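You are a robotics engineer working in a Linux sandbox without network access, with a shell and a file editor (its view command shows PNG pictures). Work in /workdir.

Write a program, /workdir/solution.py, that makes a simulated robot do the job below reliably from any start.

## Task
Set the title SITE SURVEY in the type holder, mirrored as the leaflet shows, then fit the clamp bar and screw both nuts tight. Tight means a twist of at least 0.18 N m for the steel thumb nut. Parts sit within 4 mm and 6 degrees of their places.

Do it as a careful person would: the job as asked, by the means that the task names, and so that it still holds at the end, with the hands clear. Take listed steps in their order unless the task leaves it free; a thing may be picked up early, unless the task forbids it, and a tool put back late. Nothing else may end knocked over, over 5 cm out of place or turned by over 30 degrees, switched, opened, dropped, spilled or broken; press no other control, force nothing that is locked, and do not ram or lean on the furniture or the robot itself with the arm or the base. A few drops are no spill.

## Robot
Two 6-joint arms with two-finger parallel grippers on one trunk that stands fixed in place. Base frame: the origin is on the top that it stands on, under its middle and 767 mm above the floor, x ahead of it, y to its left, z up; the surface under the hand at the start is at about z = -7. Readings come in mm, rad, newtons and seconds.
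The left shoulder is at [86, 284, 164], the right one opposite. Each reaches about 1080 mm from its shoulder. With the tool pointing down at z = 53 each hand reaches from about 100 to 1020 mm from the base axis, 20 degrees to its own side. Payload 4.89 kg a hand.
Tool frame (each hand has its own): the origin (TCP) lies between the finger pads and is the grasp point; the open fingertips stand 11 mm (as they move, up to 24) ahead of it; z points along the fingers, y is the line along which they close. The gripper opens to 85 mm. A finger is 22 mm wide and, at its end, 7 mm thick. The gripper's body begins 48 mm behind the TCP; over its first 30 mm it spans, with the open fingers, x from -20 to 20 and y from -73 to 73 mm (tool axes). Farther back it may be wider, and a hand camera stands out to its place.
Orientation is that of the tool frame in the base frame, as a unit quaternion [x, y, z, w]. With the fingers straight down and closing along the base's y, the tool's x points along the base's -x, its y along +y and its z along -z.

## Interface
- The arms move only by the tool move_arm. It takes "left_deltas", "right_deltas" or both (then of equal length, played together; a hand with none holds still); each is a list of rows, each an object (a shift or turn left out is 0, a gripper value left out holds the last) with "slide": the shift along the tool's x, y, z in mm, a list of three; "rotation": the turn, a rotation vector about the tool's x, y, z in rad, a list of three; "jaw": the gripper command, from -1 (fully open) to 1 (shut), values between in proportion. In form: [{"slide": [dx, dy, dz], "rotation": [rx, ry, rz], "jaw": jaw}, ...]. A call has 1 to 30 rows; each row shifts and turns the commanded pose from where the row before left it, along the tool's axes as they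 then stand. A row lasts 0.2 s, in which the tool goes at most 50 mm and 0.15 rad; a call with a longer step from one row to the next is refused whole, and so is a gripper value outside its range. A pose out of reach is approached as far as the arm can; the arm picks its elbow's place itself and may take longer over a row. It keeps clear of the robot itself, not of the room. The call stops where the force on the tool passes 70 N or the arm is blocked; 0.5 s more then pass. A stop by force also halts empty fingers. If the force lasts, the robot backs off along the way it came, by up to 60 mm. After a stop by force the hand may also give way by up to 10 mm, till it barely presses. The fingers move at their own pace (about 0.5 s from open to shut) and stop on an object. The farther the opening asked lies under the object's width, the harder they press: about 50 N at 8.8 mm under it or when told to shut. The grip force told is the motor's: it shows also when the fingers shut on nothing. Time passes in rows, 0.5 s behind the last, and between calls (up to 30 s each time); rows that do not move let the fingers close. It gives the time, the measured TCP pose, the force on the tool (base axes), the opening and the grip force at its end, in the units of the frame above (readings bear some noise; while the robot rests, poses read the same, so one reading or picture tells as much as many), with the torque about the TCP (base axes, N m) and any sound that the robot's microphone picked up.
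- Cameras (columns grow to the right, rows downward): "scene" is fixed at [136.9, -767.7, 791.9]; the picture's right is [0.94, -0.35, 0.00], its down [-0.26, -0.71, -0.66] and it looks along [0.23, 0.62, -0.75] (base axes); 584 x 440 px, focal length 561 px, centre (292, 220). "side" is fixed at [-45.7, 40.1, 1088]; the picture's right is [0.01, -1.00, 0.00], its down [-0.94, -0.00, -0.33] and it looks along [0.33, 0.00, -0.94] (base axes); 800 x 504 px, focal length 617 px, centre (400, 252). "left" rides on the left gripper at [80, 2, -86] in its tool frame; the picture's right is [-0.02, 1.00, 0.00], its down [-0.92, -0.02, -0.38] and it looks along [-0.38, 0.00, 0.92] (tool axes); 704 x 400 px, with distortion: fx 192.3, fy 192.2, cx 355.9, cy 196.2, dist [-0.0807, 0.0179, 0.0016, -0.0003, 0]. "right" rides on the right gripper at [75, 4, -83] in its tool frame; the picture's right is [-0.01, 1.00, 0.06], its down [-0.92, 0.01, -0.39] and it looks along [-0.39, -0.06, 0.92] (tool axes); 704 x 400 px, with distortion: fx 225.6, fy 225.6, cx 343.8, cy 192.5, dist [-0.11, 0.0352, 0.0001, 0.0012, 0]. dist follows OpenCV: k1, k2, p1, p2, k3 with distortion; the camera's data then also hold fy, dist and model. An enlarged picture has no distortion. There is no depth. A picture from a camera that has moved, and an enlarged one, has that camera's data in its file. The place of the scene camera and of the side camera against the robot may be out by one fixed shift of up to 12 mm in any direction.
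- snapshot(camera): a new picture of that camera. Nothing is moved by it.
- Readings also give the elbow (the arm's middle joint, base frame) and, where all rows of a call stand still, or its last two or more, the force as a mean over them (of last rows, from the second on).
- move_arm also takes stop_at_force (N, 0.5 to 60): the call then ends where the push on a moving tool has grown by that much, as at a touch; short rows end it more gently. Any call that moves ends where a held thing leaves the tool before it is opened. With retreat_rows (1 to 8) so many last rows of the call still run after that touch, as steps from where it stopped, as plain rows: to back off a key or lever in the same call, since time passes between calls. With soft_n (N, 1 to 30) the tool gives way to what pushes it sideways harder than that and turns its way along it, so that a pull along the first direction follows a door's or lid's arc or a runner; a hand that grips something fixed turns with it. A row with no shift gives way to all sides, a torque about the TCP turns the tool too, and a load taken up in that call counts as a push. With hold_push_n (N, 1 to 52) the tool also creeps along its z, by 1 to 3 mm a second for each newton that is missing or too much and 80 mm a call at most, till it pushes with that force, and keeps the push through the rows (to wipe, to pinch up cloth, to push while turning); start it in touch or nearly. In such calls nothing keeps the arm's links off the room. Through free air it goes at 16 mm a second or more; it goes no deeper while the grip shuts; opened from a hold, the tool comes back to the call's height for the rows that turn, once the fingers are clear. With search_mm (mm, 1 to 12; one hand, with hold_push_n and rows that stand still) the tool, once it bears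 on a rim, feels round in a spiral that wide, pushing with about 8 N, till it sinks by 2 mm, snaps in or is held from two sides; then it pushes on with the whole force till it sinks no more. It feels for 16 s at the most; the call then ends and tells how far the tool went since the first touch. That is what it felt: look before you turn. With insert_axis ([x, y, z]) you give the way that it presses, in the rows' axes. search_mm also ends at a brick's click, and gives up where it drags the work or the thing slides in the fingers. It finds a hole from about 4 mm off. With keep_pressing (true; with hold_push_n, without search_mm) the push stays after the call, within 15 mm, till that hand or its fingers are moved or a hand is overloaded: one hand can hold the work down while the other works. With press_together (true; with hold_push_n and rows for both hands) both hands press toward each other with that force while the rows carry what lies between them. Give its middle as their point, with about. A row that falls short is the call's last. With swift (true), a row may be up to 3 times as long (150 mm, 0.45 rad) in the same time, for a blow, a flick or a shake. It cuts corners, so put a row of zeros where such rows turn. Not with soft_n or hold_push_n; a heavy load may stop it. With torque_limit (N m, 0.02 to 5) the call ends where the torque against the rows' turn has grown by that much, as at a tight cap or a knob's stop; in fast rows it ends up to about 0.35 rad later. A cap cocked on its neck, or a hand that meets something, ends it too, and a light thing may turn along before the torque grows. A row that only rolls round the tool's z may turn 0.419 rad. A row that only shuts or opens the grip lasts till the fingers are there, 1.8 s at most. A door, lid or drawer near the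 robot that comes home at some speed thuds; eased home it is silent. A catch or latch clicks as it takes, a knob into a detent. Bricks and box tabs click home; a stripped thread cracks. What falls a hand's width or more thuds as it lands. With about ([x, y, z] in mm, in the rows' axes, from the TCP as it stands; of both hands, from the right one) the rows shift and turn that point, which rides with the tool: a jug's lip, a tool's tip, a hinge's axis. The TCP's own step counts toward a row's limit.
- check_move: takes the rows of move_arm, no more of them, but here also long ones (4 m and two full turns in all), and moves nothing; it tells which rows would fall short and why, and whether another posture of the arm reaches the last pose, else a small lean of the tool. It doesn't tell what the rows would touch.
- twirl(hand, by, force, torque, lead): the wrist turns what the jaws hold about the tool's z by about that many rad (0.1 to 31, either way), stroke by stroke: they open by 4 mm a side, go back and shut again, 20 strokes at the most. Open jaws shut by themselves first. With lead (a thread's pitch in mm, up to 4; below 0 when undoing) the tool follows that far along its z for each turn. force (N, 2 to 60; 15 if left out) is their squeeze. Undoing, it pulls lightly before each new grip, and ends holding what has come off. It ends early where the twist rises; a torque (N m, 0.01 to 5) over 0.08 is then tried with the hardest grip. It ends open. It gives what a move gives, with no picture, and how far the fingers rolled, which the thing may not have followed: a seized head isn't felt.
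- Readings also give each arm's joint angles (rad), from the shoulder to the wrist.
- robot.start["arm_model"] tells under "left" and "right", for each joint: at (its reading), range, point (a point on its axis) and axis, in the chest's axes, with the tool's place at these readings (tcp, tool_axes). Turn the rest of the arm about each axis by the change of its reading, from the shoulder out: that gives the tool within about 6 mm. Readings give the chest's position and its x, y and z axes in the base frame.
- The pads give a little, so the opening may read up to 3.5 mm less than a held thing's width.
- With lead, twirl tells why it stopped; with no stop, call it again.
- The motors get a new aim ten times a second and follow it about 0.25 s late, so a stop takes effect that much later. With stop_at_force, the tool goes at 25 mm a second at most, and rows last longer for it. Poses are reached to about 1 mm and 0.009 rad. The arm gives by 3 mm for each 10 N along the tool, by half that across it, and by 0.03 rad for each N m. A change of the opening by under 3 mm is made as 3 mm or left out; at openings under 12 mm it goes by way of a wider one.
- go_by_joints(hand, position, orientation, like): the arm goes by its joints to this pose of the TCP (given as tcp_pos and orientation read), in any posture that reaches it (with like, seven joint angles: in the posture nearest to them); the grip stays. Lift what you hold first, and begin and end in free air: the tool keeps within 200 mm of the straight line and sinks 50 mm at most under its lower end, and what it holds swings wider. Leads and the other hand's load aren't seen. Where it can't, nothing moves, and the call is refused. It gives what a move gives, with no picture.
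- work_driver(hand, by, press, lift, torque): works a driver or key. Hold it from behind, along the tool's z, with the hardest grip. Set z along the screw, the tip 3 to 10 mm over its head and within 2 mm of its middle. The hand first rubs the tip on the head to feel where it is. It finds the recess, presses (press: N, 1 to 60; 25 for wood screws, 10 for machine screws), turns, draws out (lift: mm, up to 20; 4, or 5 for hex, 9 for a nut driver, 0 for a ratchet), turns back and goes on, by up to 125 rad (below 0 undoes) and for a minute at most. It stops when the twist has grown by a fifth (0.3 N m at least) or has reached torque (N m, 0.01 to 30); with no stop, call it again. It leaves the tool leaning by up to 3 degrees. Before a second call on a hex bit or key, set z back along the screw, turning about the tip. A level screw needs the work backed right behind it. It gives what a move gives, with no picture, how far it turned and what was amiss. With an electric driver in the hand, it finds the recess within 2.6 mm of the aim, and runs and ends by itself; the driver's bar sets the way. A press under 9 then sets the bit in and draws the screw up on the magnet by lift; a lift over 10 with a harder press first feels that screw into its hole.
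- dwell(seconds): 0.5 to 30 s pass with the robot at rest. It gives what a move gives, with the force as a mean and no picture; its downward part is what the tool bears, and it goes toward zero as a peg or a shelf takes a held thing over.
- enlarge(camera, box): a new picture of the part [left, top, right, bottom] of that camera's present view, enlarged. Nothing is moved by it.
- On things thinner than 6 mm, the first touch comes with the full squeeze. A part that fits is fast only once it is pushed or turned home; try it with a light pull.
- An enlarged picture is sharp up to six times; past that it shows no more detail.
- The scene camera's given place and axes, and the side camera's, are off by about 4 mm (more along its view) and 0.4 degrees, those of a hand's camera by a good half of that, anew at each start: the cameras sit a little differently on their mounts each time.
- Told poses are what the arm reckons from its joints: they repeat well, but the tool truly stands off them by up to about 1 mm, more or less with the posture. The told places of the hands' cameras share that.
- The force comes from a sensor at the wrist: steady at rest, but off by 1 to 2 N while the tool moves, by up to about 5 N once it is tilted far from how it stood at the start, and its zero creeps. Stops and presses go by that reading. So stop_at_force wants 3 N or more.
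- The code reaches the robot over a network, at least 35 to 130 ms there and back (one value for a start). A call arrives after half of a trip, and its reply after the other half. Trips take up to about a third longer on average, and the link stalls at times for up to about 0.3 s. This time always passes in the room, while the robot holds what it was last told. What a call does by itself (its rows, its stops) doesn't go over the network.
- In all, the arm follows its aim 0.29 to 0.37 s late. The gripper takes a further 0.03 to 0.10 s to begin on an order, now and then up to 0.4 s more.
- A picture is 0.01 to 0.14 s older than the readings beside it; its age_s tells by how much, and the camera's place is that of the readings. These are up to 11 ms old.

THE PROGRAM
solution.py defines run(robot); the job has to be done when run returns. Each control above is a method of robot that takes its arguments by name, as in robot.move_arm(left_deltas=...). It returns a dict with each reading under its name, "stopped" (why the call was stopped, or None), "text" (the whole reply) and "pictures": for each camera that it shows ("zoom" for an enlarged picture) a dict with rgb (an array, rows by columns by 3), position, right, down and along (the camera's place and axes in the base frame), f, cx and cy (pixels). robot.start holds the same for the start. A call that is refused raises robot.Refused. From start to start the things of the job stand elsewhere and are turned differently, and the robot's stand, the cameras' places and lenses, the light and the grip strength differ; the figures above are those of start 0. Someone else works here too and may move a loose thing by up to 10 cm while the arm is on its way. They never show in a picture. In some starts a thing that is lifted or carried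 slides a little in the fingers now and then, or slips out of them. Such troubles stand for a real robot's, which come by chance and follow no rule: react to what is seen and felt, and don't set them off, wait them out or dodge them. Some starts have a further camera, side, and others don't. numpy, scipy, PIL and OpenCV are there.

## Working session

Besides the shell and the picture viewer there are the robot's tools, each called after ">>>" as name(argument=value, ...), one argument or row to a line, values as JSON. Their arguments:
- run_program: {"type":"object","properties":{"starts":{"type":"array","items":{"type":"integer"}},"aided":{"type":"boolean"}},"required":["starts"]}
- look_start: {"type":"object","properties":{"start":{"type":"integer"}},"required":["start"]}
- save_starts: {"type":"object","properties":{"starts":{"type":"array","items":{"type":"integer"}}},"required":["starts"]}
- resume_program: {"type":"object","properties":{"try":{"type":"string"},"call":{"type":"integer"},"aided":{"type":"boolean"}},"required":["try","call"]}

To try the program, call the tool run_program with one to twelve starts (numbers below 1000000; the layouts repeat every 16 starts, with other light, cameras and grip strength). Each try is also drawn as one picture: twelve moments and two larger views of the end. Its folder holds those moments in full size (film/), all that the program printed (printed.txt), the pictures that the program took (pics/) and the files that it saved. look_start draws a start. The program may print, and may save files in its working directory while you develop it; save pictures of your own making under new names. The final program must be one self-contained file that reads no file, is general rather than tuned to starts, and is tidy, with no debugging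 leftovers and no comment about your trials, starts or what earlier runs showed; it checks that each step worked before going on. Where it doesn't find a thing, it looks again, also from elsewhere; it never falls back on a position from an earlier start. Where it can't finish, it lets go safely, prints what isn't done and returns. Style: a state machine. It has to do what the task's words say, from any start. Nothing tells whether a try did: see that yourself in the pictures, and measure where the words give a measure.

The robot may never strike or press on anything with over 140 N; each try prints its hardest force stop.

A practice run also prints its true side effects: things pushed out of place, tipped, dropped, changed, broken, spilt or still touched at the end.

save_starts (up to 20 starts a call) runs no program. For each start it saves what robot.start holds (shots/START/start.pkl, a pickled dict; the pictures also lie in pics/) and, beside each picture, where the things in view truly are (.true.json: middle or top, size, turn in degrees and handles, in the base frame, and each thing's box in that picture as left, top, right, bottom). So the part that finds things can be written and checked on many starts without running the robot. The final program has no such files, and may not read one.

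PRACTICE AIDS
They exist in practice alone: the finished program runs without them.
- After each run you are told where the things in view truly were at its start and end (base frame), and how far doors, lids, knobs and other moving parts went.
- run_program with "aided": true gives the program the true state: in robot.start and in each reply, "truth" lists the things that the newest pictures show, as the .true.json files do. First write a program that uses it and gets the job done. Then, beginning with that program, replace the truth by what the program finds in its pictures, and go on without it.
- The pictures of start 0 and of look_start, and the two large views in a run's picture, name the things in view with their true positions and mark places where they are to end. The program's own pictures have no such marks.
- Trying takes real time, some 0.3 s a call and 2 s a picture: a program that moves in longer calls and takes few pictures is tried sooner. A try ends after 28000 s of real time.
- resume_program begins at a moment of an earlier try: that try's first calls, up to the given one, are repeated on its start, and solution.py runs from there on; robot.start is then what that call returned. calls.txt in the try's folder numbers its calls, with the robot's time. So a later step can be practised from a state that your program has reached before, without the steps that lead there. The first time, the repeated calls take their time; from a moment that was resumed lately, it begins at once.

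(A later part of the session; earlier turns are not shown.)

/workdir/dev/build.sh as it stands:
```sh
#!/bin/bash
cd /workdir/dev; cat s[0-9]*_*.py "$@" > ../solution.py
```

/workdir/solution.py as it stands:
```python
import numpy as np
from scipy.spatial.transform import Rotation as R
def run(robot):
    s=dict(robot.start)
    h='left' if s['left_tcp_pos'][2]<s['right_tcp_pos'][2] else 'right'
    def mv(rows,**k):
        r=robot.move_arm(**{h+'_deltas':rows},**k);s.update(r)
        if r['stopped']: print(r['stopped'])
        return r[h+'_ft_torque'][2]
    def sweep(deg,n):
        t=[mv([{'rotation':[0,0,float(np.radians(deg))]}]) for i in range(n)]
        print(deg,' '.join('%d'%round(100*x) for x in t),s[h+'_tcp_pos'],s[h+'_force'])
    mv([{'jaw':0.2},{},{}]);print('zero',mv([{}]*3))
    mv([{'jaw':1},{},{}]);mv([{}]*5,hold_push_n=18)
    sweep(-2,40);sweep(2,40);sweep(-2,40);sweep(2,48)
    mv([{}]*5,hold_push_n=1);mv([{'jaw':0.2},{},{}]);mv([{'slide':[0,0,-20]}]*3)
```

```bash
cd /workdir; cat dev/s6_job.py
```

```text
# ---------------------------------------------------------------- the job

SNUG_TORQUE, TORQUE, SLIPPERY_TORQUE = 0.12, 0.3, 0.22
PITCH, MOST_TURNS = 1.0, 10
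MOST_SETBACKS, MOST_SURVEYS, MOST_PICKS = 14, 7, 16


class State(Enum):
    PREPARE = auto()
    SURVEY = auto()
    FEEL = auto()
    CHOOSE = auto()
    PICK = auto()
    PUT_DOWN = auto()
    SET_PIECE = auto()
    FIT_BAR = auto()
    PLACE_NUT = auto()
    START_NUT = auto()
    RUN_DOWN = auto()
    TIGHTEN = auto()
    VERIFY = auto()
    RECOVER = auto()
    RECHECK = auto()
    REVIEW = auto()
    GIVE_UP = auto()
    LEAVE = auto()
    END = auto()


class Job:
    """The state machine. Each state is a method that returns the next state or raises a Setback.

    part is the part in work as it was last known on the desk; load is the same part in the
    tool's frame while the fingers hold it. tally counts what has been tried for the present seat.
    """

    def __init__(self, robot):
        self.bench = Bench(robot)
        self.part = self.load = self.grasp = self.free_force = None
        self.tally = Counter()
        self.surveys = 0
        self.felt = self.shaken = False
        self.amiss = []

    def run(self):
        state = State.PREPARE
        while state is not State.END:
            self.tally[state] += 1
            try:
                state = getattr(self, state.name.lower())()
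            except Setback as setback:
                print(f"{state.name}: {setback}.")
                state = self.after_setback(state)
        undone = self.amiss + [name for name, _ in SEATS[self.bench.seated:]]
        print("Not in place: " + ", ".join(map(words_for, undone)) if undone else "The title is set and clamped.")

    def after_setback(self, state):
        self.tally["setbacks"] += 1
        self.shaken = True
        if state is State.LEAVE:
            return State.END
        if state in (State.GIVE_UP, State.REVIEW):
            return State.LEAVE
        if self.tally["setbacks"] > MOST_SETBACKS:
            return State.GIVE_UP
        return State.PREPARE if state is State.PREPARE else State.RECOVER

    @property
    def arm(self):
        return self.bench.arm

    @property
    def seat(self):
        return self.bench.seat(self.bench.seated)

    @property
    def carried(self):
        return self.load.at(self.arm.pose @ self.load.pose)

    def over_seat(self, x, y, z):
        """The tool's pose that holds the load so far from its seat, along the holder's axes."""
        return self.seat.pose @ Pose(pos=(x, y, z)) @ self.load.pose.inverse()

    def off_seat(self, part):
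        return self.seat.pose.inverse()(part.pose.pos)

    def sits(self, part):
        """Whether the part lies in the present seat."""
        off = np.abs(self.off_seat(part))
        angle = min(degrees_between(alike.pose.rot, self.seat.pose.rot) for alike in variants(part))
        if part.name == "nut":
            angle = degrees_between(part.up, Z)
        return np.all(off < (2.6, 1.6, 1.6)) and angle < 4

    def on_stud(self, part):
        off = self.off_seat(part)
        return part.name == "nut" and np.hypot(*off[:2]) < 5 and off[2] < 7 and degrees_between(part.up, Z) < 5

    def release(self):
        """Lets go of the load and backs the hand off."""
        self.part, self.load = levelled(self.carried), None
        self.arm.grip(self.grasp.width + 9)
        self.back_off()

    def back_off(self):
        """Draws the hand away along its fingers, or else straight up."""
        for way in (-self.arm.pose.rot[:, 2], Z):
            with suppress(Setback):
                return self.arm.move(self.arm.pose.shifted(HOVER * way), step=15)

    # -------------------------------- finding the parts

    def prepare(self):
        """Draws both hands back level, under whatever hangs over the desk, and parks them."""
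        self.bench.arms.reverse()
        for arm in self.bench.arms:
            arm.move(arm.pose.shifted(X * min(0.0, 400 - arm.pose.pos[0])), arm.park, opening=OPEN)
        return State.SURVEY

    def survey(self):
        """Maps the desk and looks for what is missing, each time from other stations and farther out."""
        bench = self.bench
        if self.tally[State.SURVEY] > MOST_SURVEYS:
            return State.GIVE_UP
        self.surveys += 1
        bench.scan(shift=(-30, 0, 30)[self.surveys % 3])
        margin = 50 * (self.tally[State.SURVEY] - 1)
        if bench.holder is None:
            bench.find_holder(margin)
        if bench.holder:
            bench.find_parts(margin, afresh=self.tally[State.SURVEY] % 3 == 0)
        return State.CHOOSE

    def feel(self):
        self.bench.feel_holder()
        self.felt = True
        return State.CHOOSE

    def choose(self):
        bench = self.bench
        if bench.holder and not (self.felt or bench.seated) and self.tally[State.FEEL] < 3:
            return State.FEEL
        if bench.holder and bench.seated == len(SEATS):
            return State.REVIEW
        parts = [part for part in bench.loose if bench.holder and part.name == self.seat.name]
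        if not parts or self.tally[State.PICK] > 5 * self.tally[State.SURVEY] + 4:
            return State.SURVEY
        placed = [part for part in parts if self.sits(part) or self.on_stud(part)]
        self.part = placed[0] if placed else parts[0 if self.tally["setbacks"] % 4 == 3 else -1]
        if self.part.name != "nut" and self.sits(self.part):
            bench.loose.remove(self.part)
            return self.next_seat()
        return State.PICK if self.tally[State.PICK] < MOST_PICKS else State.GIVE_UP

    def next_seat(self):
        self.bench.seated += 1
        self.bench.failed_poses.clear()
        self.tally.clear()
        self.part = None
        return State.CHOOSE

    # -------------------------------- handling

    def pick(self):
        bench, part = self.bench, self.part
        grasp = self.grasp = bench.plan_grasp(part, may_shift=not self.on_stud(part))
        arm = bench.use(grasp.arm)
        bench.travel(grasp.tool.backed(HOVER), grasp.opening)

        views = bench.pictures_of(grasp.part)
        up = np.abs(grasp.part.up)
        others = [thing for thing in bench.things_near(part.middle, 130) if thing is not part]
        seen = track(grasp.part, views, (*2 * (1 - up), *2 * up), 4 * (1 - up), 3 * up, others)
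        if not sure_of(seen, views):
            raise Setback(f"the {words_for(part.name)} is not where it was")

        tool = seen.pose @ grasp.hold
        bench.failed_poses.append(tool)
        self.reach_down(tool, seen.corners[:, 2].max())
        arm.grip(grasp.width - 12)
        if not self.has_load():
            raise Setback(f"the fingers did not close on the {words_for(part.name)}")
        bench.loose.remove(part)
        self.load = replace(seen.at(arm.pose.inverse() @ seen.pose), views=())
        if grasp.rest is None and self.on_stud(seen):
            return State.RUN_DOWN
        arm.move(arm.pose.shifted(HOVER * Z), step=15)
        bench.failed_poses.pop()
        if grasp.rest is not None:
            return State.PUT_DOWN
        return {"bar": State.FIT_BAR, "nut": State.PLACE_NUT}.get(part.name, State.SET_PIECE)

    def reach_down(self, tool, top):
        """Brings the open fingers down beside a part; for a mere shift it will do if they get under its top."""
        arm, grasp = self.arm, self.grasp
        arm.move(tool.backed(25))
        free = arm.force
        with suppress(Contact):
            arm.move(tool, step=5, stop_at_force=7)
            if arm.force[2] < free[2] + 3:
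                tip, tolerance = tip_ahead(grasp.width) * Z, 0.5 if grasp.rest is None else 1.5
                return arm.settle(tool, tool.backed(2.5), tip[None], tolerance, tries=5)
        if grasp.rest is None or arm.bodies(arm.pose, arm.gap)[0].corners[:, 2].min() > top - 3.5:
            raise Setback("the fingers met something on their way down")
        arm.move(arm.pose.shifted(2 * Z))

    def has_load(self):
        return -3.5 < self.arm.gap - self.grasp.width < 2.0

    def see_load(self, views):
        """Measures how the load sits in the fingers; returns whether it is still as it was taken."""
        taken, tool, axes = self.carried, self.arm.pose, np.abs(self.load.pose.rot)
        seen = refit(taken, views, (*(1.6, 1.1, 0.4) @ axes, *(1.0, 2.0, 1.0) @ axes))
        lenience = max(0, self.tally[State.PUT_DOWN] - 1)
        shift = abs((seen.middle - taken.middle) @ tool.rot[:, 0])
        firm = seen.score > 0.76 - 0.04 * lenience and shift < 1.3 + 0.25 * lenience
        if not firm:
            slid = taken.at(taken.pose.shifted(-4 * Z))
            angles = (0, 20, 5) if taken.name == "bar" else (0, 28, 0)
            seen = best_of([seen, locate(slid, views, (7, 1, 8) @ axes, angles @ axes)])
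        if not (self.has_load() and (firm or sure_of(seen, views))):
            raise Setback(f"the {words_for(seen.name)} does not show in the fingers")
        self.load = seen.at(tool.inverse() @ seen.pose)
        return firm

    def retake(self):
        print(f"The {words_for(self.load.name)} sits badly in the fingers and is taken anew.")
        return State.PUT_DOWN

    def put_down(self):
        """Stands the load on a clear patch of the desk, to take it anew."""
        bench, arm = self.bench, self.arm
        tool = bench.plan_rest(self.load, Z if self.grasp.rest is None else self.grasp.rest)
        bench.travel(tool.shifted(HOVER * Z), load=self.load)
        placed = self.load.at(tool @ self.load.pose)
        with suppress(Setback):
            self.see_load(bench.pictures_of(self.carried))
        if not self.has_load():
            raise Setback(f"the {words_for(self.load.name)} has left the fingers")
        bench.failed_poses.append(arm.pose)
        placed = placed.turned(swing(nearest_rest(arm, self.load, placed.up), placed.up))
        tool = placed.pose @ self.load.pose.inverse()
        arm.move(tool.shifted(16 * Z), step=5, stop_at_force=7)
        if not arm.touch(tool.shifted(-10 * Z), force=4):
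            raise Setback(f"the {words_for(self.load.name)} does not meet the desk")
        bench.failed_poses.pop()
        self.release()
        bench.loose.append(self.part)
        return State.RECHECK

    def set_piece(self):
        """Lowers the piece short of the fence and of its neighbour, then slides it up to both."""
        bench, arm = self.bench, self.arm
        station = self.over_seat(0, 0, HOVER) @ Pose(pos=-40 * X)
        bench.travel(station if bench.seat_cost(arm, station) < 3 else self.over_seat(0, 0, 75), load=self.load)
        bench.track_holder([arm.picture(self.seat.middle, 55)], self.carried)
        arm.move(self.over_seat(-3, -1.3, 36))
        if not self.see_load([arm.picture(self.carried.middle, 24)]):
            return self.retake()
        if arm.bodies(self.over_seat(0, 0, 0), self.grasp.width)[0].distance(bench.obstacles().points).min() < 0.2:
            return self.retake()

        above_stop = (FENCE_TOP - FLOOR) * self.load.scale + 2
        wide = -3.5 * min(self.tally[State.SET_PIECE], 4)
        short = -0.2 if bench.seated == len(TITLE) - 1 else wide + 0.5
        arm.move(self.over_seat(wide, -1.3, 28), self.over_seat(wide, -1.3, above_stop + 3),
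                 self.over_seat(short, -1.3, above_stop), step=5, stop_at_force=9)
        arm.move(self.over_seat(short, -1.3, 6.5), self.over_seat(short, 0.3, 5.5), self.over_seat(short, 0.3, 1.2),
                 step=2, stop_at_force=9)
        for push in (0.6, 1.2, 1.8):
            if arm.touch(self.over_seat(push, 0, 0.6), force=9) or self.off_seat(self.carried)[0] > 0.1:
                break
        if self.off_seat(self.carried)[2] > 2.2 + 0.3 * min(self.tally["setbacks"], 4):
            arm.move(self.over_seat(-1.5, 0, 5), step=2)
            raise Setback(f"the {words_for(self.load.name)} does not go down into the channel")
        self.release()
        return State.VERIFY

    def fit_bar(self):
        """Lowers the bar past the tops of the letters, then lines it up with the studs and slips it on."""
        bench, arm = self.bench, self.arm
        bench.travel(self.over_seat(0, 0, 42), load=self.load)
        views = [arm.picture(np.vstack([body.world([[60 * end, 0, 0], [128 * end, 25, 0], [128 * end, -25, 0]])
                                        for body in (self.carried, bench.holder)]), 8) for end in (-1, 1)]
        self.see_load(views)
        bench.track_holder(views, self.carried)
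        stud_height = (STUD_TOP - LEDGE) * self.load.scale
        run_up, above = (self.over_seat(0, y, stud_height + 2.5) for y in (-3, -0.1))
        arm.move(run_up.shifted(12 * Z), run_up, above, step=5, stop_at_force=9)
        arm.settle(above, run_up, self.load.world(STUDS * (1, 0, 0)), 0.4, tries=12)
        arm.touch(self.over_seat(0, 0, -0.5), force=9)
        if 2.5 < self.off_seat(self.carried)[2] < stud_height + 2:
            with suppress(Contact):
                arm.play([{}] * 3, hold_push_n=8, search_mm=2)
        if self.off_seat(self.carried)[2] > 2.5:
            raise Setback("the clamp bar does not go over the studs")
        self.release()
        return State.VERIFY

    def plan_strokes(self):
        cost, rot, stroke = self.bench.strokes(self.arm, self.seat.pose(self.grasp.hold.pos))
        if cost == np.inf:
            raise Setback("there is no room to turn the hand")
        return rot, stroke

    def place_nut(self):
        """Sets the nut on the top of its stud."""
        bench, arm = self.bench, self.arm
        rot, _ = self.plan_strokes()

        def above_stud(height):
            top = bench.holder.world(np.r_[SEATS[bench.seated][1][:2], STUD_TOP])
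            return Pose(rot, top + height * Z - rot @ self.load.pose.pos)

        bench.travel(above_stud(28), load=self.load)
        views = [arm.picture([self.carried.middle, self.seat.middle], 35)]
        firm = self.see_load(views)
        if not firm or np.hypot(*self.load.pose.pos[:2]) > 1.1 or degrees_between(self.load.up, -Z) > 3:
            return self.retake()
        bench.track_holder(views, self.carried)
        self.free_force = arm.force
        with suppress(Contact):
            arm.move(above_stud(2.5), step=5, stop_at_force=9)
            arm.settle(above_stud(2.5), above_stud(5), self.load.pose.pos[None], 0.4, tries=6)
            arm.touch(above_stud(-6), force=3.5)
        if not -4.5 < arm.pose.pos[2] - above_stud(0).pos[2] < 8:
            raise Setback("the thumb nut does not meet the stud")
        return State.START_NUT

    def start_nut(self):
        """Turns the nut into the thread under a light push, and tries it with a light pull."""
        arm = self.arm
        _, stroke = self.plan_strokes()
        with suppress(Contact):
            arm.move(arm.pose @ Pose(turn(Z, stroke)), hold_push_n=5)
        arm.play([{"slide": [0, 0, -2.5]}] * 2)
        pull = self.free_force[2] - arm.force[2]
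        arm.play([{"slide": [0, 0, 3.5]}])
        if pull < 2:
            raise Setback("the thumb nut has not caught the thread")
        return State.RUN_DOWN

    def run_down(self):
        """Runs the nut down stroke by stroke, till the wrist feels it bear on the bar."""
        arm = self.arm
        self.part, self.load = self.carried, None
        rot, stroke = self.plan_strokes()
        home = Pose(rot, self.seat.pose(self.grasp.hold.pos))
        height = min(arm.pose.pos[2] - home.pos[2], (STUD_TOP - LEDGE - BAR_THICKNESS) * self.part.scale)
        snug = False
        for turned in range(0, 360 * MOST_TURNS, stroke):
            arm.grip(self.grasp.width + 8)
            arm.move(home.shifted(max(0.0, height - PITCH * turned / 360) * Z))
            if snug:
                return State.TIGHTEN
            snug = arm.twirl(stroke, PITCH, SNUG_TORQUE)
        raise Setback("the thumb nut does not run down")

    def tighten(self):
        """Turns the nut tight under a push, which keeps the holder from turning along; a third go asks for less."""
        tight = self.arm.twist(40, TORQUE if self.tally[State.TIGHTEN] < 3 else SLIPPERY_TORQUE, push=18)
        if not (tight and self.has_load()):
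            raise Setback("the thumb nut did not come tight")
        self.arm.grip(self.grasp.width + 9)
        self.back_off()
        return State.VERIFY

    def verify(self):
        """Checks by sight that the part sits in its seat."""
        bench = self.bench
        self.part = self.seat
        bench.track_holder(bench.pictures_of(self.seat, 30), self.seat)
        seat = self.seat
        views = bench.pictures_of(seat)
        seen = track(seat, views, (2, 2, 0.3, 0.5, 0.5, 1), (4, 4, 0), (0, 0, 4), bench.things_near(seat.middle, 130))
        if not (sure_of(seen, views) and self.sits(seen)):
            raise Setback(f"the {words_for(seat.name)} does not show in its seat")
        return self.next_seat()

    # -------------------------------- setbacks, and the end

    def recover(self):
        """Frees the hand; a part that it still holds is put down."""
        arm = self.arm
        if self.load and not self.has_load():
            fallen = self.carried
            self.part, self.load = fallen.at(fallen.pose.shifted(Z * (self.bench.desk - fallen.pose.pos[2]))), None
        if self.load:
            rise = self.bench.desk + HOVER + 10 - self.carried.corners[:, 2].min()
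            arm.move(arm.pose.shifted(max(rise, 5) * Z), step=15)
            return State.PUT_DOWN
        if self.grasp and arm.gap < OPEN - 5:
            arm.grip(max(arm.gap + 4, self.grasp.opening))
        if arm.pose.pos[2] < self.bench.desk + 75:
            self.back_off()
        return State.RECHECK

    def recheck(self):
        """Looks anew at the part in work and at the holder; what is not found is left to a survey."""
        bench, part = self.bench, self.part
        if part and bench.holder:
            bench.inspect(part)
        self.part = None
        if self.shaken and bench.holder:
            bench.inspect_holder(bench.holder)
        self.shaken = False
        return State.CHOOSE

    def review(self):
        """Looks the finished work over once more."""
        bench = self.bench
        views = bench.views_along(bench.holder) + [bench.look(bench.holder.middle, 55, [])]
        bench.track_holder(views)
        parts = bench.seated_parts()
        for part in parts:
            others = [bench.holder, *(other for other in parts if other is not part)]
            nearest = sorted(views, key=lambda view: np.linalg.norm(view.tool.pos - part.middle))[:3]
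            seen = [track(part, [view], (2, 1, 0.3, 1, 1, 1), (3, 3, 0), (0, 0, 0), others) for view in nearest]
            if best_of(seen).score < 0.45:
                self.amiss.append(part.name)
        return State.LEAVE

    def give_up(self):
        if self.load and self.has_load():
            self.put_down()
        return State.LEAVE

    def leave(self):
        if self.load and self.has_load():
            drop = self.carried.corners[:, 2].min() - self.bench.desk
            self.arm.touch(self.arm.pose.shifted(-(drop + 3) * Z), force=4)
            self.release()
        self.bench.travel(self.arm.park, OPEN)
        return State.END


def run(robot):
    Job(robot).run()
```

>>> resume_program(
  try="038_start1076",
  call=964,
)

```text
start 1076: the program ran to its end; ended at 1544 s after 175 calls; force stops 0; side effects: none; picture: runs/039_start1076/film.png
truly, at the start (base frame, mm): type holder middle [314.0, 27.0, 8.0], turned -46.0 degrees; brass letter s middle [239.0, 323.0, 12.0], turned 6.0 degrees; brass letter i middle [360.0, -379.0, 6.0], turned 37.0 degrees; brass letter t middle [442.0, 165.0, 6.0], turned -39.0 degrees; brass letter e middle [430.0, 230.0, 6.0], turned 1.0 degrees; brass space middle [451.0, -269.0, 10.0], turned -58.0 degrees; brass letter s middle [265.0, -286.0, 12.0], turned 162.0 degrees; brass letter u middle [143.0, 277.0, 6.0], turned 2.0 degrees; brass letter r middle [167.0, -294.0, 6.0], turned -82.0 degrees; brass letter v middle [290.0, 335.0, 12.0], turned 26.0 degrees; brass letter e middle [281.0, 280.0, 12.0], turned 28.0 degrees; brass letter y middle [235.0, 252.0, 12.0], turned -143.0 degrees; clamp bar middle [307.0, -339.0, 17.0], turned -172.0 degrees; steel thumb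 nut middle [264.0, -191.0, 5.0], turned 59.0 degrees; steel thumb nut middle [301.0, -382.0, -1.0], turned 38.0 degrees; type leaflet middle [614.0, 65.0, 137.0], turned -95.0 degrees
truly, at the end (base frame, mm): type holder middle [316.0, 25.0, 8.0], turned -47.0 degrees; brass letter s middle [375.0, -25.0, 17.0], turned -47.0 degrees; brass letter i middle [366.0, -17.0, 17.0], turned -47.0 degrees; brass letter t middle [358.0, -7.0, 17.0], turned -47.0 degrees; brass letter e middle [285.0, 70.0, 17.0], turned -47.0 degrees; brass space middle [339.0, 13.0, 15.0], turned -47.0 degrees; brass letter s middle [330.0, 22.0, 17.0], turned -47.0 degrees; brass letter u middle [320.0, 33.0, 17.0], turned -47.0 degrees; brass letter r middle [308.0, 45.0, 17.0], turned -47.0 degrees; brass letter v middle [296.0, 58.0, 17.0], turned -47.0 degrees; brass letter e middle [347.0, 4.0, 17.0], turned -47.0 degrees; brass letter y middle [273.0, 82.0, 17.0], turned -47.0 degrees; clamp bar middle [304.0, 15.0, 18.0], turned -47.0 degrees; steel thumb nut middle [264.0, -191.0, 5.0], turned 59.0 degrees; steel thumb nut middle [384.0, -69.0, 22.0], turned 64.0 degrees; brass letter l middle [423.0, -165.0, 12.0], turned -93.0 degrees
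truly, parts that move: old report foot prong turns from 0 (shut) to 90 (open) degrees: 90 at the start, 90 to 90 on the way, 90 at the end
zero 0.03
-2 2 5 -1 -10 -19 -21 -20 -17 -16 -7 -11 -4 -6 -5 -2 -2 1 1 0 0 0 -1 -1 0 0 -1 -1 -1 -1 -1 -1 -2 -2 -2 -1 -3 1 -2 -1 -2 [383.4, -66.3, 41.9] [-6.2, 2.9, 14.2]
2 3 3 2 2 3 2 1 3 3 4 2 1 2 3 3 2 3 5 3 2 3 2 4 6 5 6 9 12 14 15 20 23 25 30 34 36 31 39 44 44 [386.0, -68.2, 41.1] [1.4, -2.6, 10.2]
-2 -9 -15 -24 -30 -22 -28 -22 -12 -16 -12 -3 -7 -1 -1 -4 -1 -2 -3 1 -1 1 1 1 1 -1 -2 -4 -1 -2 -2 -3 -2 -2 -1 0 0 -2 -1 -1 -1 [383.6, -66.9, 40.4] [-5.7, 4.1, 9.2]
2 4 4 4 4 4 3 3 5 6 6 6 6 7 7 6 5 5 6 5 6 6 5 5 6 7 9 9 13 21 28 39 41 61 18 22 12 30 29 40 39 59 54 52 47 41 37 28 29 [385.2, -68.9, 40.3] [-1.2, -5.9, 9.3]
```

```bash
cd /workdir; cat dev/s3_arm.py
```

```text
# ---------------------------------------------------------------- the arms

OPEN = 85.0
ROW_MM, ROW_DEGREES, ROWS_PER_CALL = 45.0, 8.2, 30
UPPER_ARM, FOREARM, WRIST_LENGTH, TOOL_LENGTH = 425.0, 392.0, 100.0, 242.0
JOINT_RADIUS, LINK_RADIUS, FOOT_RADIUS = 62.0, 84.0, 76.0
LEAST_SPAN, MOST_SPAN, MOST_ROLL = 163.0, 790.0, 166.0


class Setback(Exception):
    """A step did not work out; the state machine decides how to go on."""


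class Contact(Setback):
    """A move ended early against something."""


def upright(yaw, lean=0.0):
    """The tool pointing down, turned by yaw about the vertical and leant about its own y."""
    return turn(Z, yaw) @ DOWN @ turn(Y, lean)


def rows_along(path):
    deltas = [a.inverse() @ b for a, b in zip(path, path[1:])]
    return [{"slide": delta.pos.tolist(), "rotation": rotvec(delta.rot).tolist()} for delta in deltas]


class Arm:
    """One arm with its gripper and its camera.

    readings is shared by both arms. aim is the pose that the motors are told to hold, and
    neighbour holds points along the other arm as it is parked.
    """

    def __init__(self, robot, name, readings):
        self.robot, self.name, self.readings = robot, name, readings
        self.side = 1 if name == "left" else -1
        model = robot.start["arm_model"][name]
        self.base = np.add(model["point"][0], robot.start["chest position"])
        self.sideways = abs(np.subtract(model["tcp"], model["point"][0]) @ model["axis"][1])
        self.park = Pose(DOWN, (330, 450 * self.side, 300))
        self.aim, self.neighbour = self.pose, None
        self.lens = robot.start["pictures"][name]
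        self.told_mount = self.pose.inverse() @ camera_pose(self.lens)
        self.mount, self.mount_score = self.told_mount, 0.0

    def read(self, what):
        return np.array(self.readings[f"{self.name}_{what}"], float)

    @property
    def pose(self):
        return Pose(Rotation.from_quat(self.read("orientation")).as_matrix(), self.read("tcp_pos"))

    @property
    def gap(self):
        return float(self.read("finger_gap"))

    @property
    def force(self):
        return self.read("force")

    def joints(self, pos, axis):
        """The three wrist joints from the hand inward, and the shoulder, for a tool at pos along axis."""
        last = pos - TOOL_LENGTH * axis
        reach = (last - self.base)[:2]
        offset = np.degrees(np.arcsin(min(1.0, self.sideways / np.linalg.norm(reach))))
        left = turn(Z, heading(reach) + self.side * offset) @ Y
        middle, aside = last - WRIST_LENGTH * unit(np.cross(axis, left)), self.side * self.sideways * left
        return np.array([last, middle, middle + aside, self.base - aside])

    def links(self, pose):
        """Points along the middle of the whole arm."""
        last, middle, first, shoulder = self.joints(pose.pos, pose.rot[:, 2])
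        span, out = np.linalg.norm(first - self.base), unit(first - self.base)
        along = (UPPER_ARM ** 2 - FOREARM ** 2 + span ** 2) / (2 * span)
        upper = along * out + np.sqrt(UPPER_ARM ** 2 - along ** 2) * unit(across(Z, out))
        chain = [self.base, shoulder, shoulder + upper, self.base + upper, first, middle, last, pose.pos]
        return np.vstack([np.linspace(a, b, 10) for a, b in zip(chain, chain[1:])])

    def posed(self, pos, axis, roll):
        """The pose of the tool along the axis, with the last joint at this angle."""
        last, middle = self.joints(pos, axis)[:2]
        x = unit(middle - last)
        return Pose(np.c_[x, np.cross(axis, x), axis] @ turn(Z, -roll), pos)

    def roll(self, pose):
        return -heading(pose.rot[:, 0] @ self.posed(pose.pos, pose.rot[:, 2], 0).rot)

    def reaches(self, pose, spare=0.0):
        """Whether the arm gets to the pose without folding up, stretching out or winding up its wrist."""
        span = np.linalg.norm(self.joints(pose.pos, pose.rot[:, 2])[2] - self.base)
        return LEAST_SPAN + spare < span < MOST_SPAN - spare and abs(self.roll(pose)) < MOST_ROLL - spare

    def bodies(self, pose, gap, load=None):
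        """The hand, its camera and its load (tool frame), with the tool at the pose."""
        bodies = [Body("hand", gripper_shape(round(gap)), pose), Body("camera", CAMERA_HOUSING, pose @ self.mount)]
        return bodies + ([load.at(pose @ load.pose)] if load else [])

    def path(self, goals, step=ROW_MM):
        """Poses a row apart, along straight lines from the present aim through the goals."""
        path = [self.aim]
        for goal in goals:
            ends = [np.r_[pose.pos, pose.rot[:, 2], self.roll(pose)] for pose in (path[-1], goal)]
            if len(path) > 1 and np.allclose(*ends):
                continue
            count = int(abs(ends[1][6] - ends[0][6]) / 90)
            excess = 1.001
            while excess > 1:
                count = int(count * excess) + 1
                leg = [self.posed(v[:3], unit(v[3:6]), v[6]) for v in np.linspace(*ends, count + 1)]
                excess = max(max(np.linalg.norm(b.pos - a.pos) / step, degrees_between(a.rot, b.rot) / ROW_DEGREES)
                             for a, b in zip(leg, leg[1:]))
                if count > 200:
                    raise Setback("the way leads through a dead point of the wrist")
            path += leg[1:]
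        return path

    def call(self, control, **arguments):
        try:
            reply = getattr(self.robot, control)(**arguments)
        except self.robot.Refused as refusal:
            raise Setback(f"{control} was refused: {refusal}") from None
        self.readings.update(reply)
        if reply.get("stopped") or "hold_push_n" in arguments:
            self.aim = self.pose
        return reply

    def play(self, rows, **options):
        for first in range(0, len(rows), ROWS_PER_CALL):
            reply = self.call("move_arm", **{f"{self.name}_deltas": rows[first:first + ROWS_PER_CALL]}, **options)
            if reply["stopped"]:
                raise Contact(f"the {self.name} arm stopped: {reply['stopped']}")

    def can_follow(self, path):
        picks = np.unique(np.linspace(0, len(path) - 1, ROWS_PER_CALL).round().astype(int))
        reply = self.call("check_move", **{f"{self.name}_deltas": rows_along([path[i] for i in picks])})
        return f"{self.name} hand would fall short" not in reply

    def follow(self, path, opening=None, **options):
        rows = rows_along(path)
        if opening is not None:
            rows[0]["jaw"] = 1 - 2 * opening / OPEN
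        self.play(rows, **options)
        miss = path[-1].inverse() @ self.pose
        share = np.clip(max(np.linalg.norm(miss.pos), degrees_between(miss.rot, np.eye(3))) / 2.5, 0.3, 1)
        self.aim = path[-1] @ Pose(from_rotvec(share * rotvec(miss.rot)), share * miss.pos)
        if np.linalg.norm(miss.pos) > 10 or degrees_between(miss.rot, np.eye(3)) > 4:
            raise Setback(f"the {self.name} arm fell short of its goal")

    def move(self, *goals, step=ROW_MM, **options):
        self.follow(self.path(goals, step), **options)

    def settle(self, goal, run_up, points, tolerance, tries):
        """Comes in from run_up again until the points (tool frame) land within tolerance across the tool."""
        for _ in range(tries):
            miss = goal.inverse()(self.pose(points)) - points
            if np.abs(miss[:, :2]).max() < tolerance and np.abs(miss[:, 2]).mean() < 1.0:
                return
            self.move(run_up, goal, stop_at_force=10)
            tolerance *= 1.05

    def touch(self, goal, force):
        """Creeps toward the goal till something pushes back with this force; returns whether it did."""
        try:
            self.move(goal, step=1.2, stop_at_force=force)
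        except Contact:
            return True
        return False

    def twirl(self, degrees, pitch, torque):
        """Takes what is between the fingers a stroke down its thread; returns whether that met with resistance."""
        reply = self.call("twirl", hand=self.name, by=float(np.radians(degrees)), lead=pitch, torque=torque)
        self.aim = self.pose
        return bool(reply["stopped"])

    def twist(self, degrees, torque, push):
        """Grips, pushes and turns in small steps; returns whether the torque was read twice within so many degrees."""
        zero, count = self.read("ft_torque")[2], 0
        self.grip(0)
        self.play([{}] * 5, hold_push_n=push)
        while degrees > 0 and count < 2:
            self.play([{"rotation": [0, 0, float(np.radians(2))]}])
            count += int(self.read("ft_torque")[2] - zero > torque)
            degrees -= 2
        self.play([{}] * 5, hold_push_n=1)
        return count == 2

    def grip(self, opening):
        self.play([{"jaw": 1 - 2 * float(np.clip(opening, 0, OPEN)) / OPEN}, {}])

    def picture(self, points, margin):
        """An enlarged picture that shows the points, with so many mm around them."""
        lens, local = self.lens, (self.pose @ self.mount).inverse()(np.atleast_2d(points))
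        tangents = np.vstack([(local[:, :2] + m) / np.maximum(local[:, 2:], 30) for m in (-margin, margin)])
        low, high = np.clip([tangents.min(0), tangents.max(0)], -1.5, 1.5)
        rim = (low + high + np.array([[-1, 0], [0, -1], [1, 0], [0, 1]]) * (high - low)) / 2
        matrix = np.array([[lens["f"], 0, lens["cx"]], [0, lens.get("fy", lens["f"]), lens["cy"]], Z])
        distortion = np.array(lens.get("dist", np.zeros(5)), float)
        pixels = cv2.projectPoints(at_height(rim, 1.0), np.zeros(3), np.zeros(3), matrix, distortion)[0][:, 0]
        whole = np.array(lens["rgb"].shape[1::-1])
        size = whole * np.clip((np.ptp(pixels, axis=0) / whole).max(), 1 / 6, 1)
        corner = np.clip((pixels.min(0) + pixels.max(0) - size) / 2, 0, whole - size)
        box = [int(round(v)) for v in (*corner, *(corner + size))]
        picture = self.call("enlarge", camera=self.name, box=box)["pictures"]["zoom"]
        return View(picture, camera_pose(picture) @ self.told_mount.inverse(), self.mount, self.gap)

    def calibrate(self):
        """Corrects the camera's place on the tool by the open fingers, unless that is done."""
        if self.mount_score < 0.88:
            views = [self.picture(self.pose([[11, 46 * s, -20], [0, 46 * s, 20]]), 8) for s in (-1, 1)]
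            mount, score = true_mount(views, self.gap)
            if score > max(self.mount_score, 0.5):
                self.mount, self.mount_score = mount, score
```

```bash
cd /workdir/dev; ./build.sh; python3 lint.py; wc -l ../solution.py; cat endv.py; grep -n "open(\|imwrite\|pickle\|print(" ../solution.py
```

```text
unused local __init__ layer
unused local __init__ layer
unused def prepare
unused def feel
unused def choose
unused def set_piece
unused def fit_bar
unused def place_nut
unused def start_nut
unused def run_down
unused def tighten
unused def verify
unused def recover
unused def recheck
unused def review
unused def give_up
2203 lines
2202 ../solution.py
import sys,glob,cv2,numpy as np
# endv.py RUNPREFIX: the review views (one of each end and the middle) of each try -> pics/a.png
rows=[]
for d in sorted(glob.glob(f'/workdir/runs/{sys.argv[1]}*')):
    if 'clamped' not in open(d+'/printed.txt').read() and len(sys.argv)<3: continue
    fs=sorted(glob.glob(d+'/pics/*zoom*.png'),key=lambda f:int(f.split('/')[-1].split('_')[0]))
    ims=[cv2.resize(cv2.imread(fs[i]),(320,182),interpolation=cv2.INTER_AREA) for i in (-5,-4,-1,-3,-2)]
    cv2.putText(ims[0],d.split('start')[-1],(3,18),0,.6,(0,0,255),2);rows.append(np.hstack(ims))
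cv2.imwrite('/workdir/pics/a.png',np.vstack(rows))
1664:                print(f"A place could not be inspected: {setback}.")
1816:                print(f"{state.name}: {setback}.")
1819:        print("Not in place: " + ", ".join(map(words_for, undone)) if undone else "The title is set and clamped.")
1991:        print(f"The {words_for(self.load.name)} sits badly in the fingers and is taken anew.")
```

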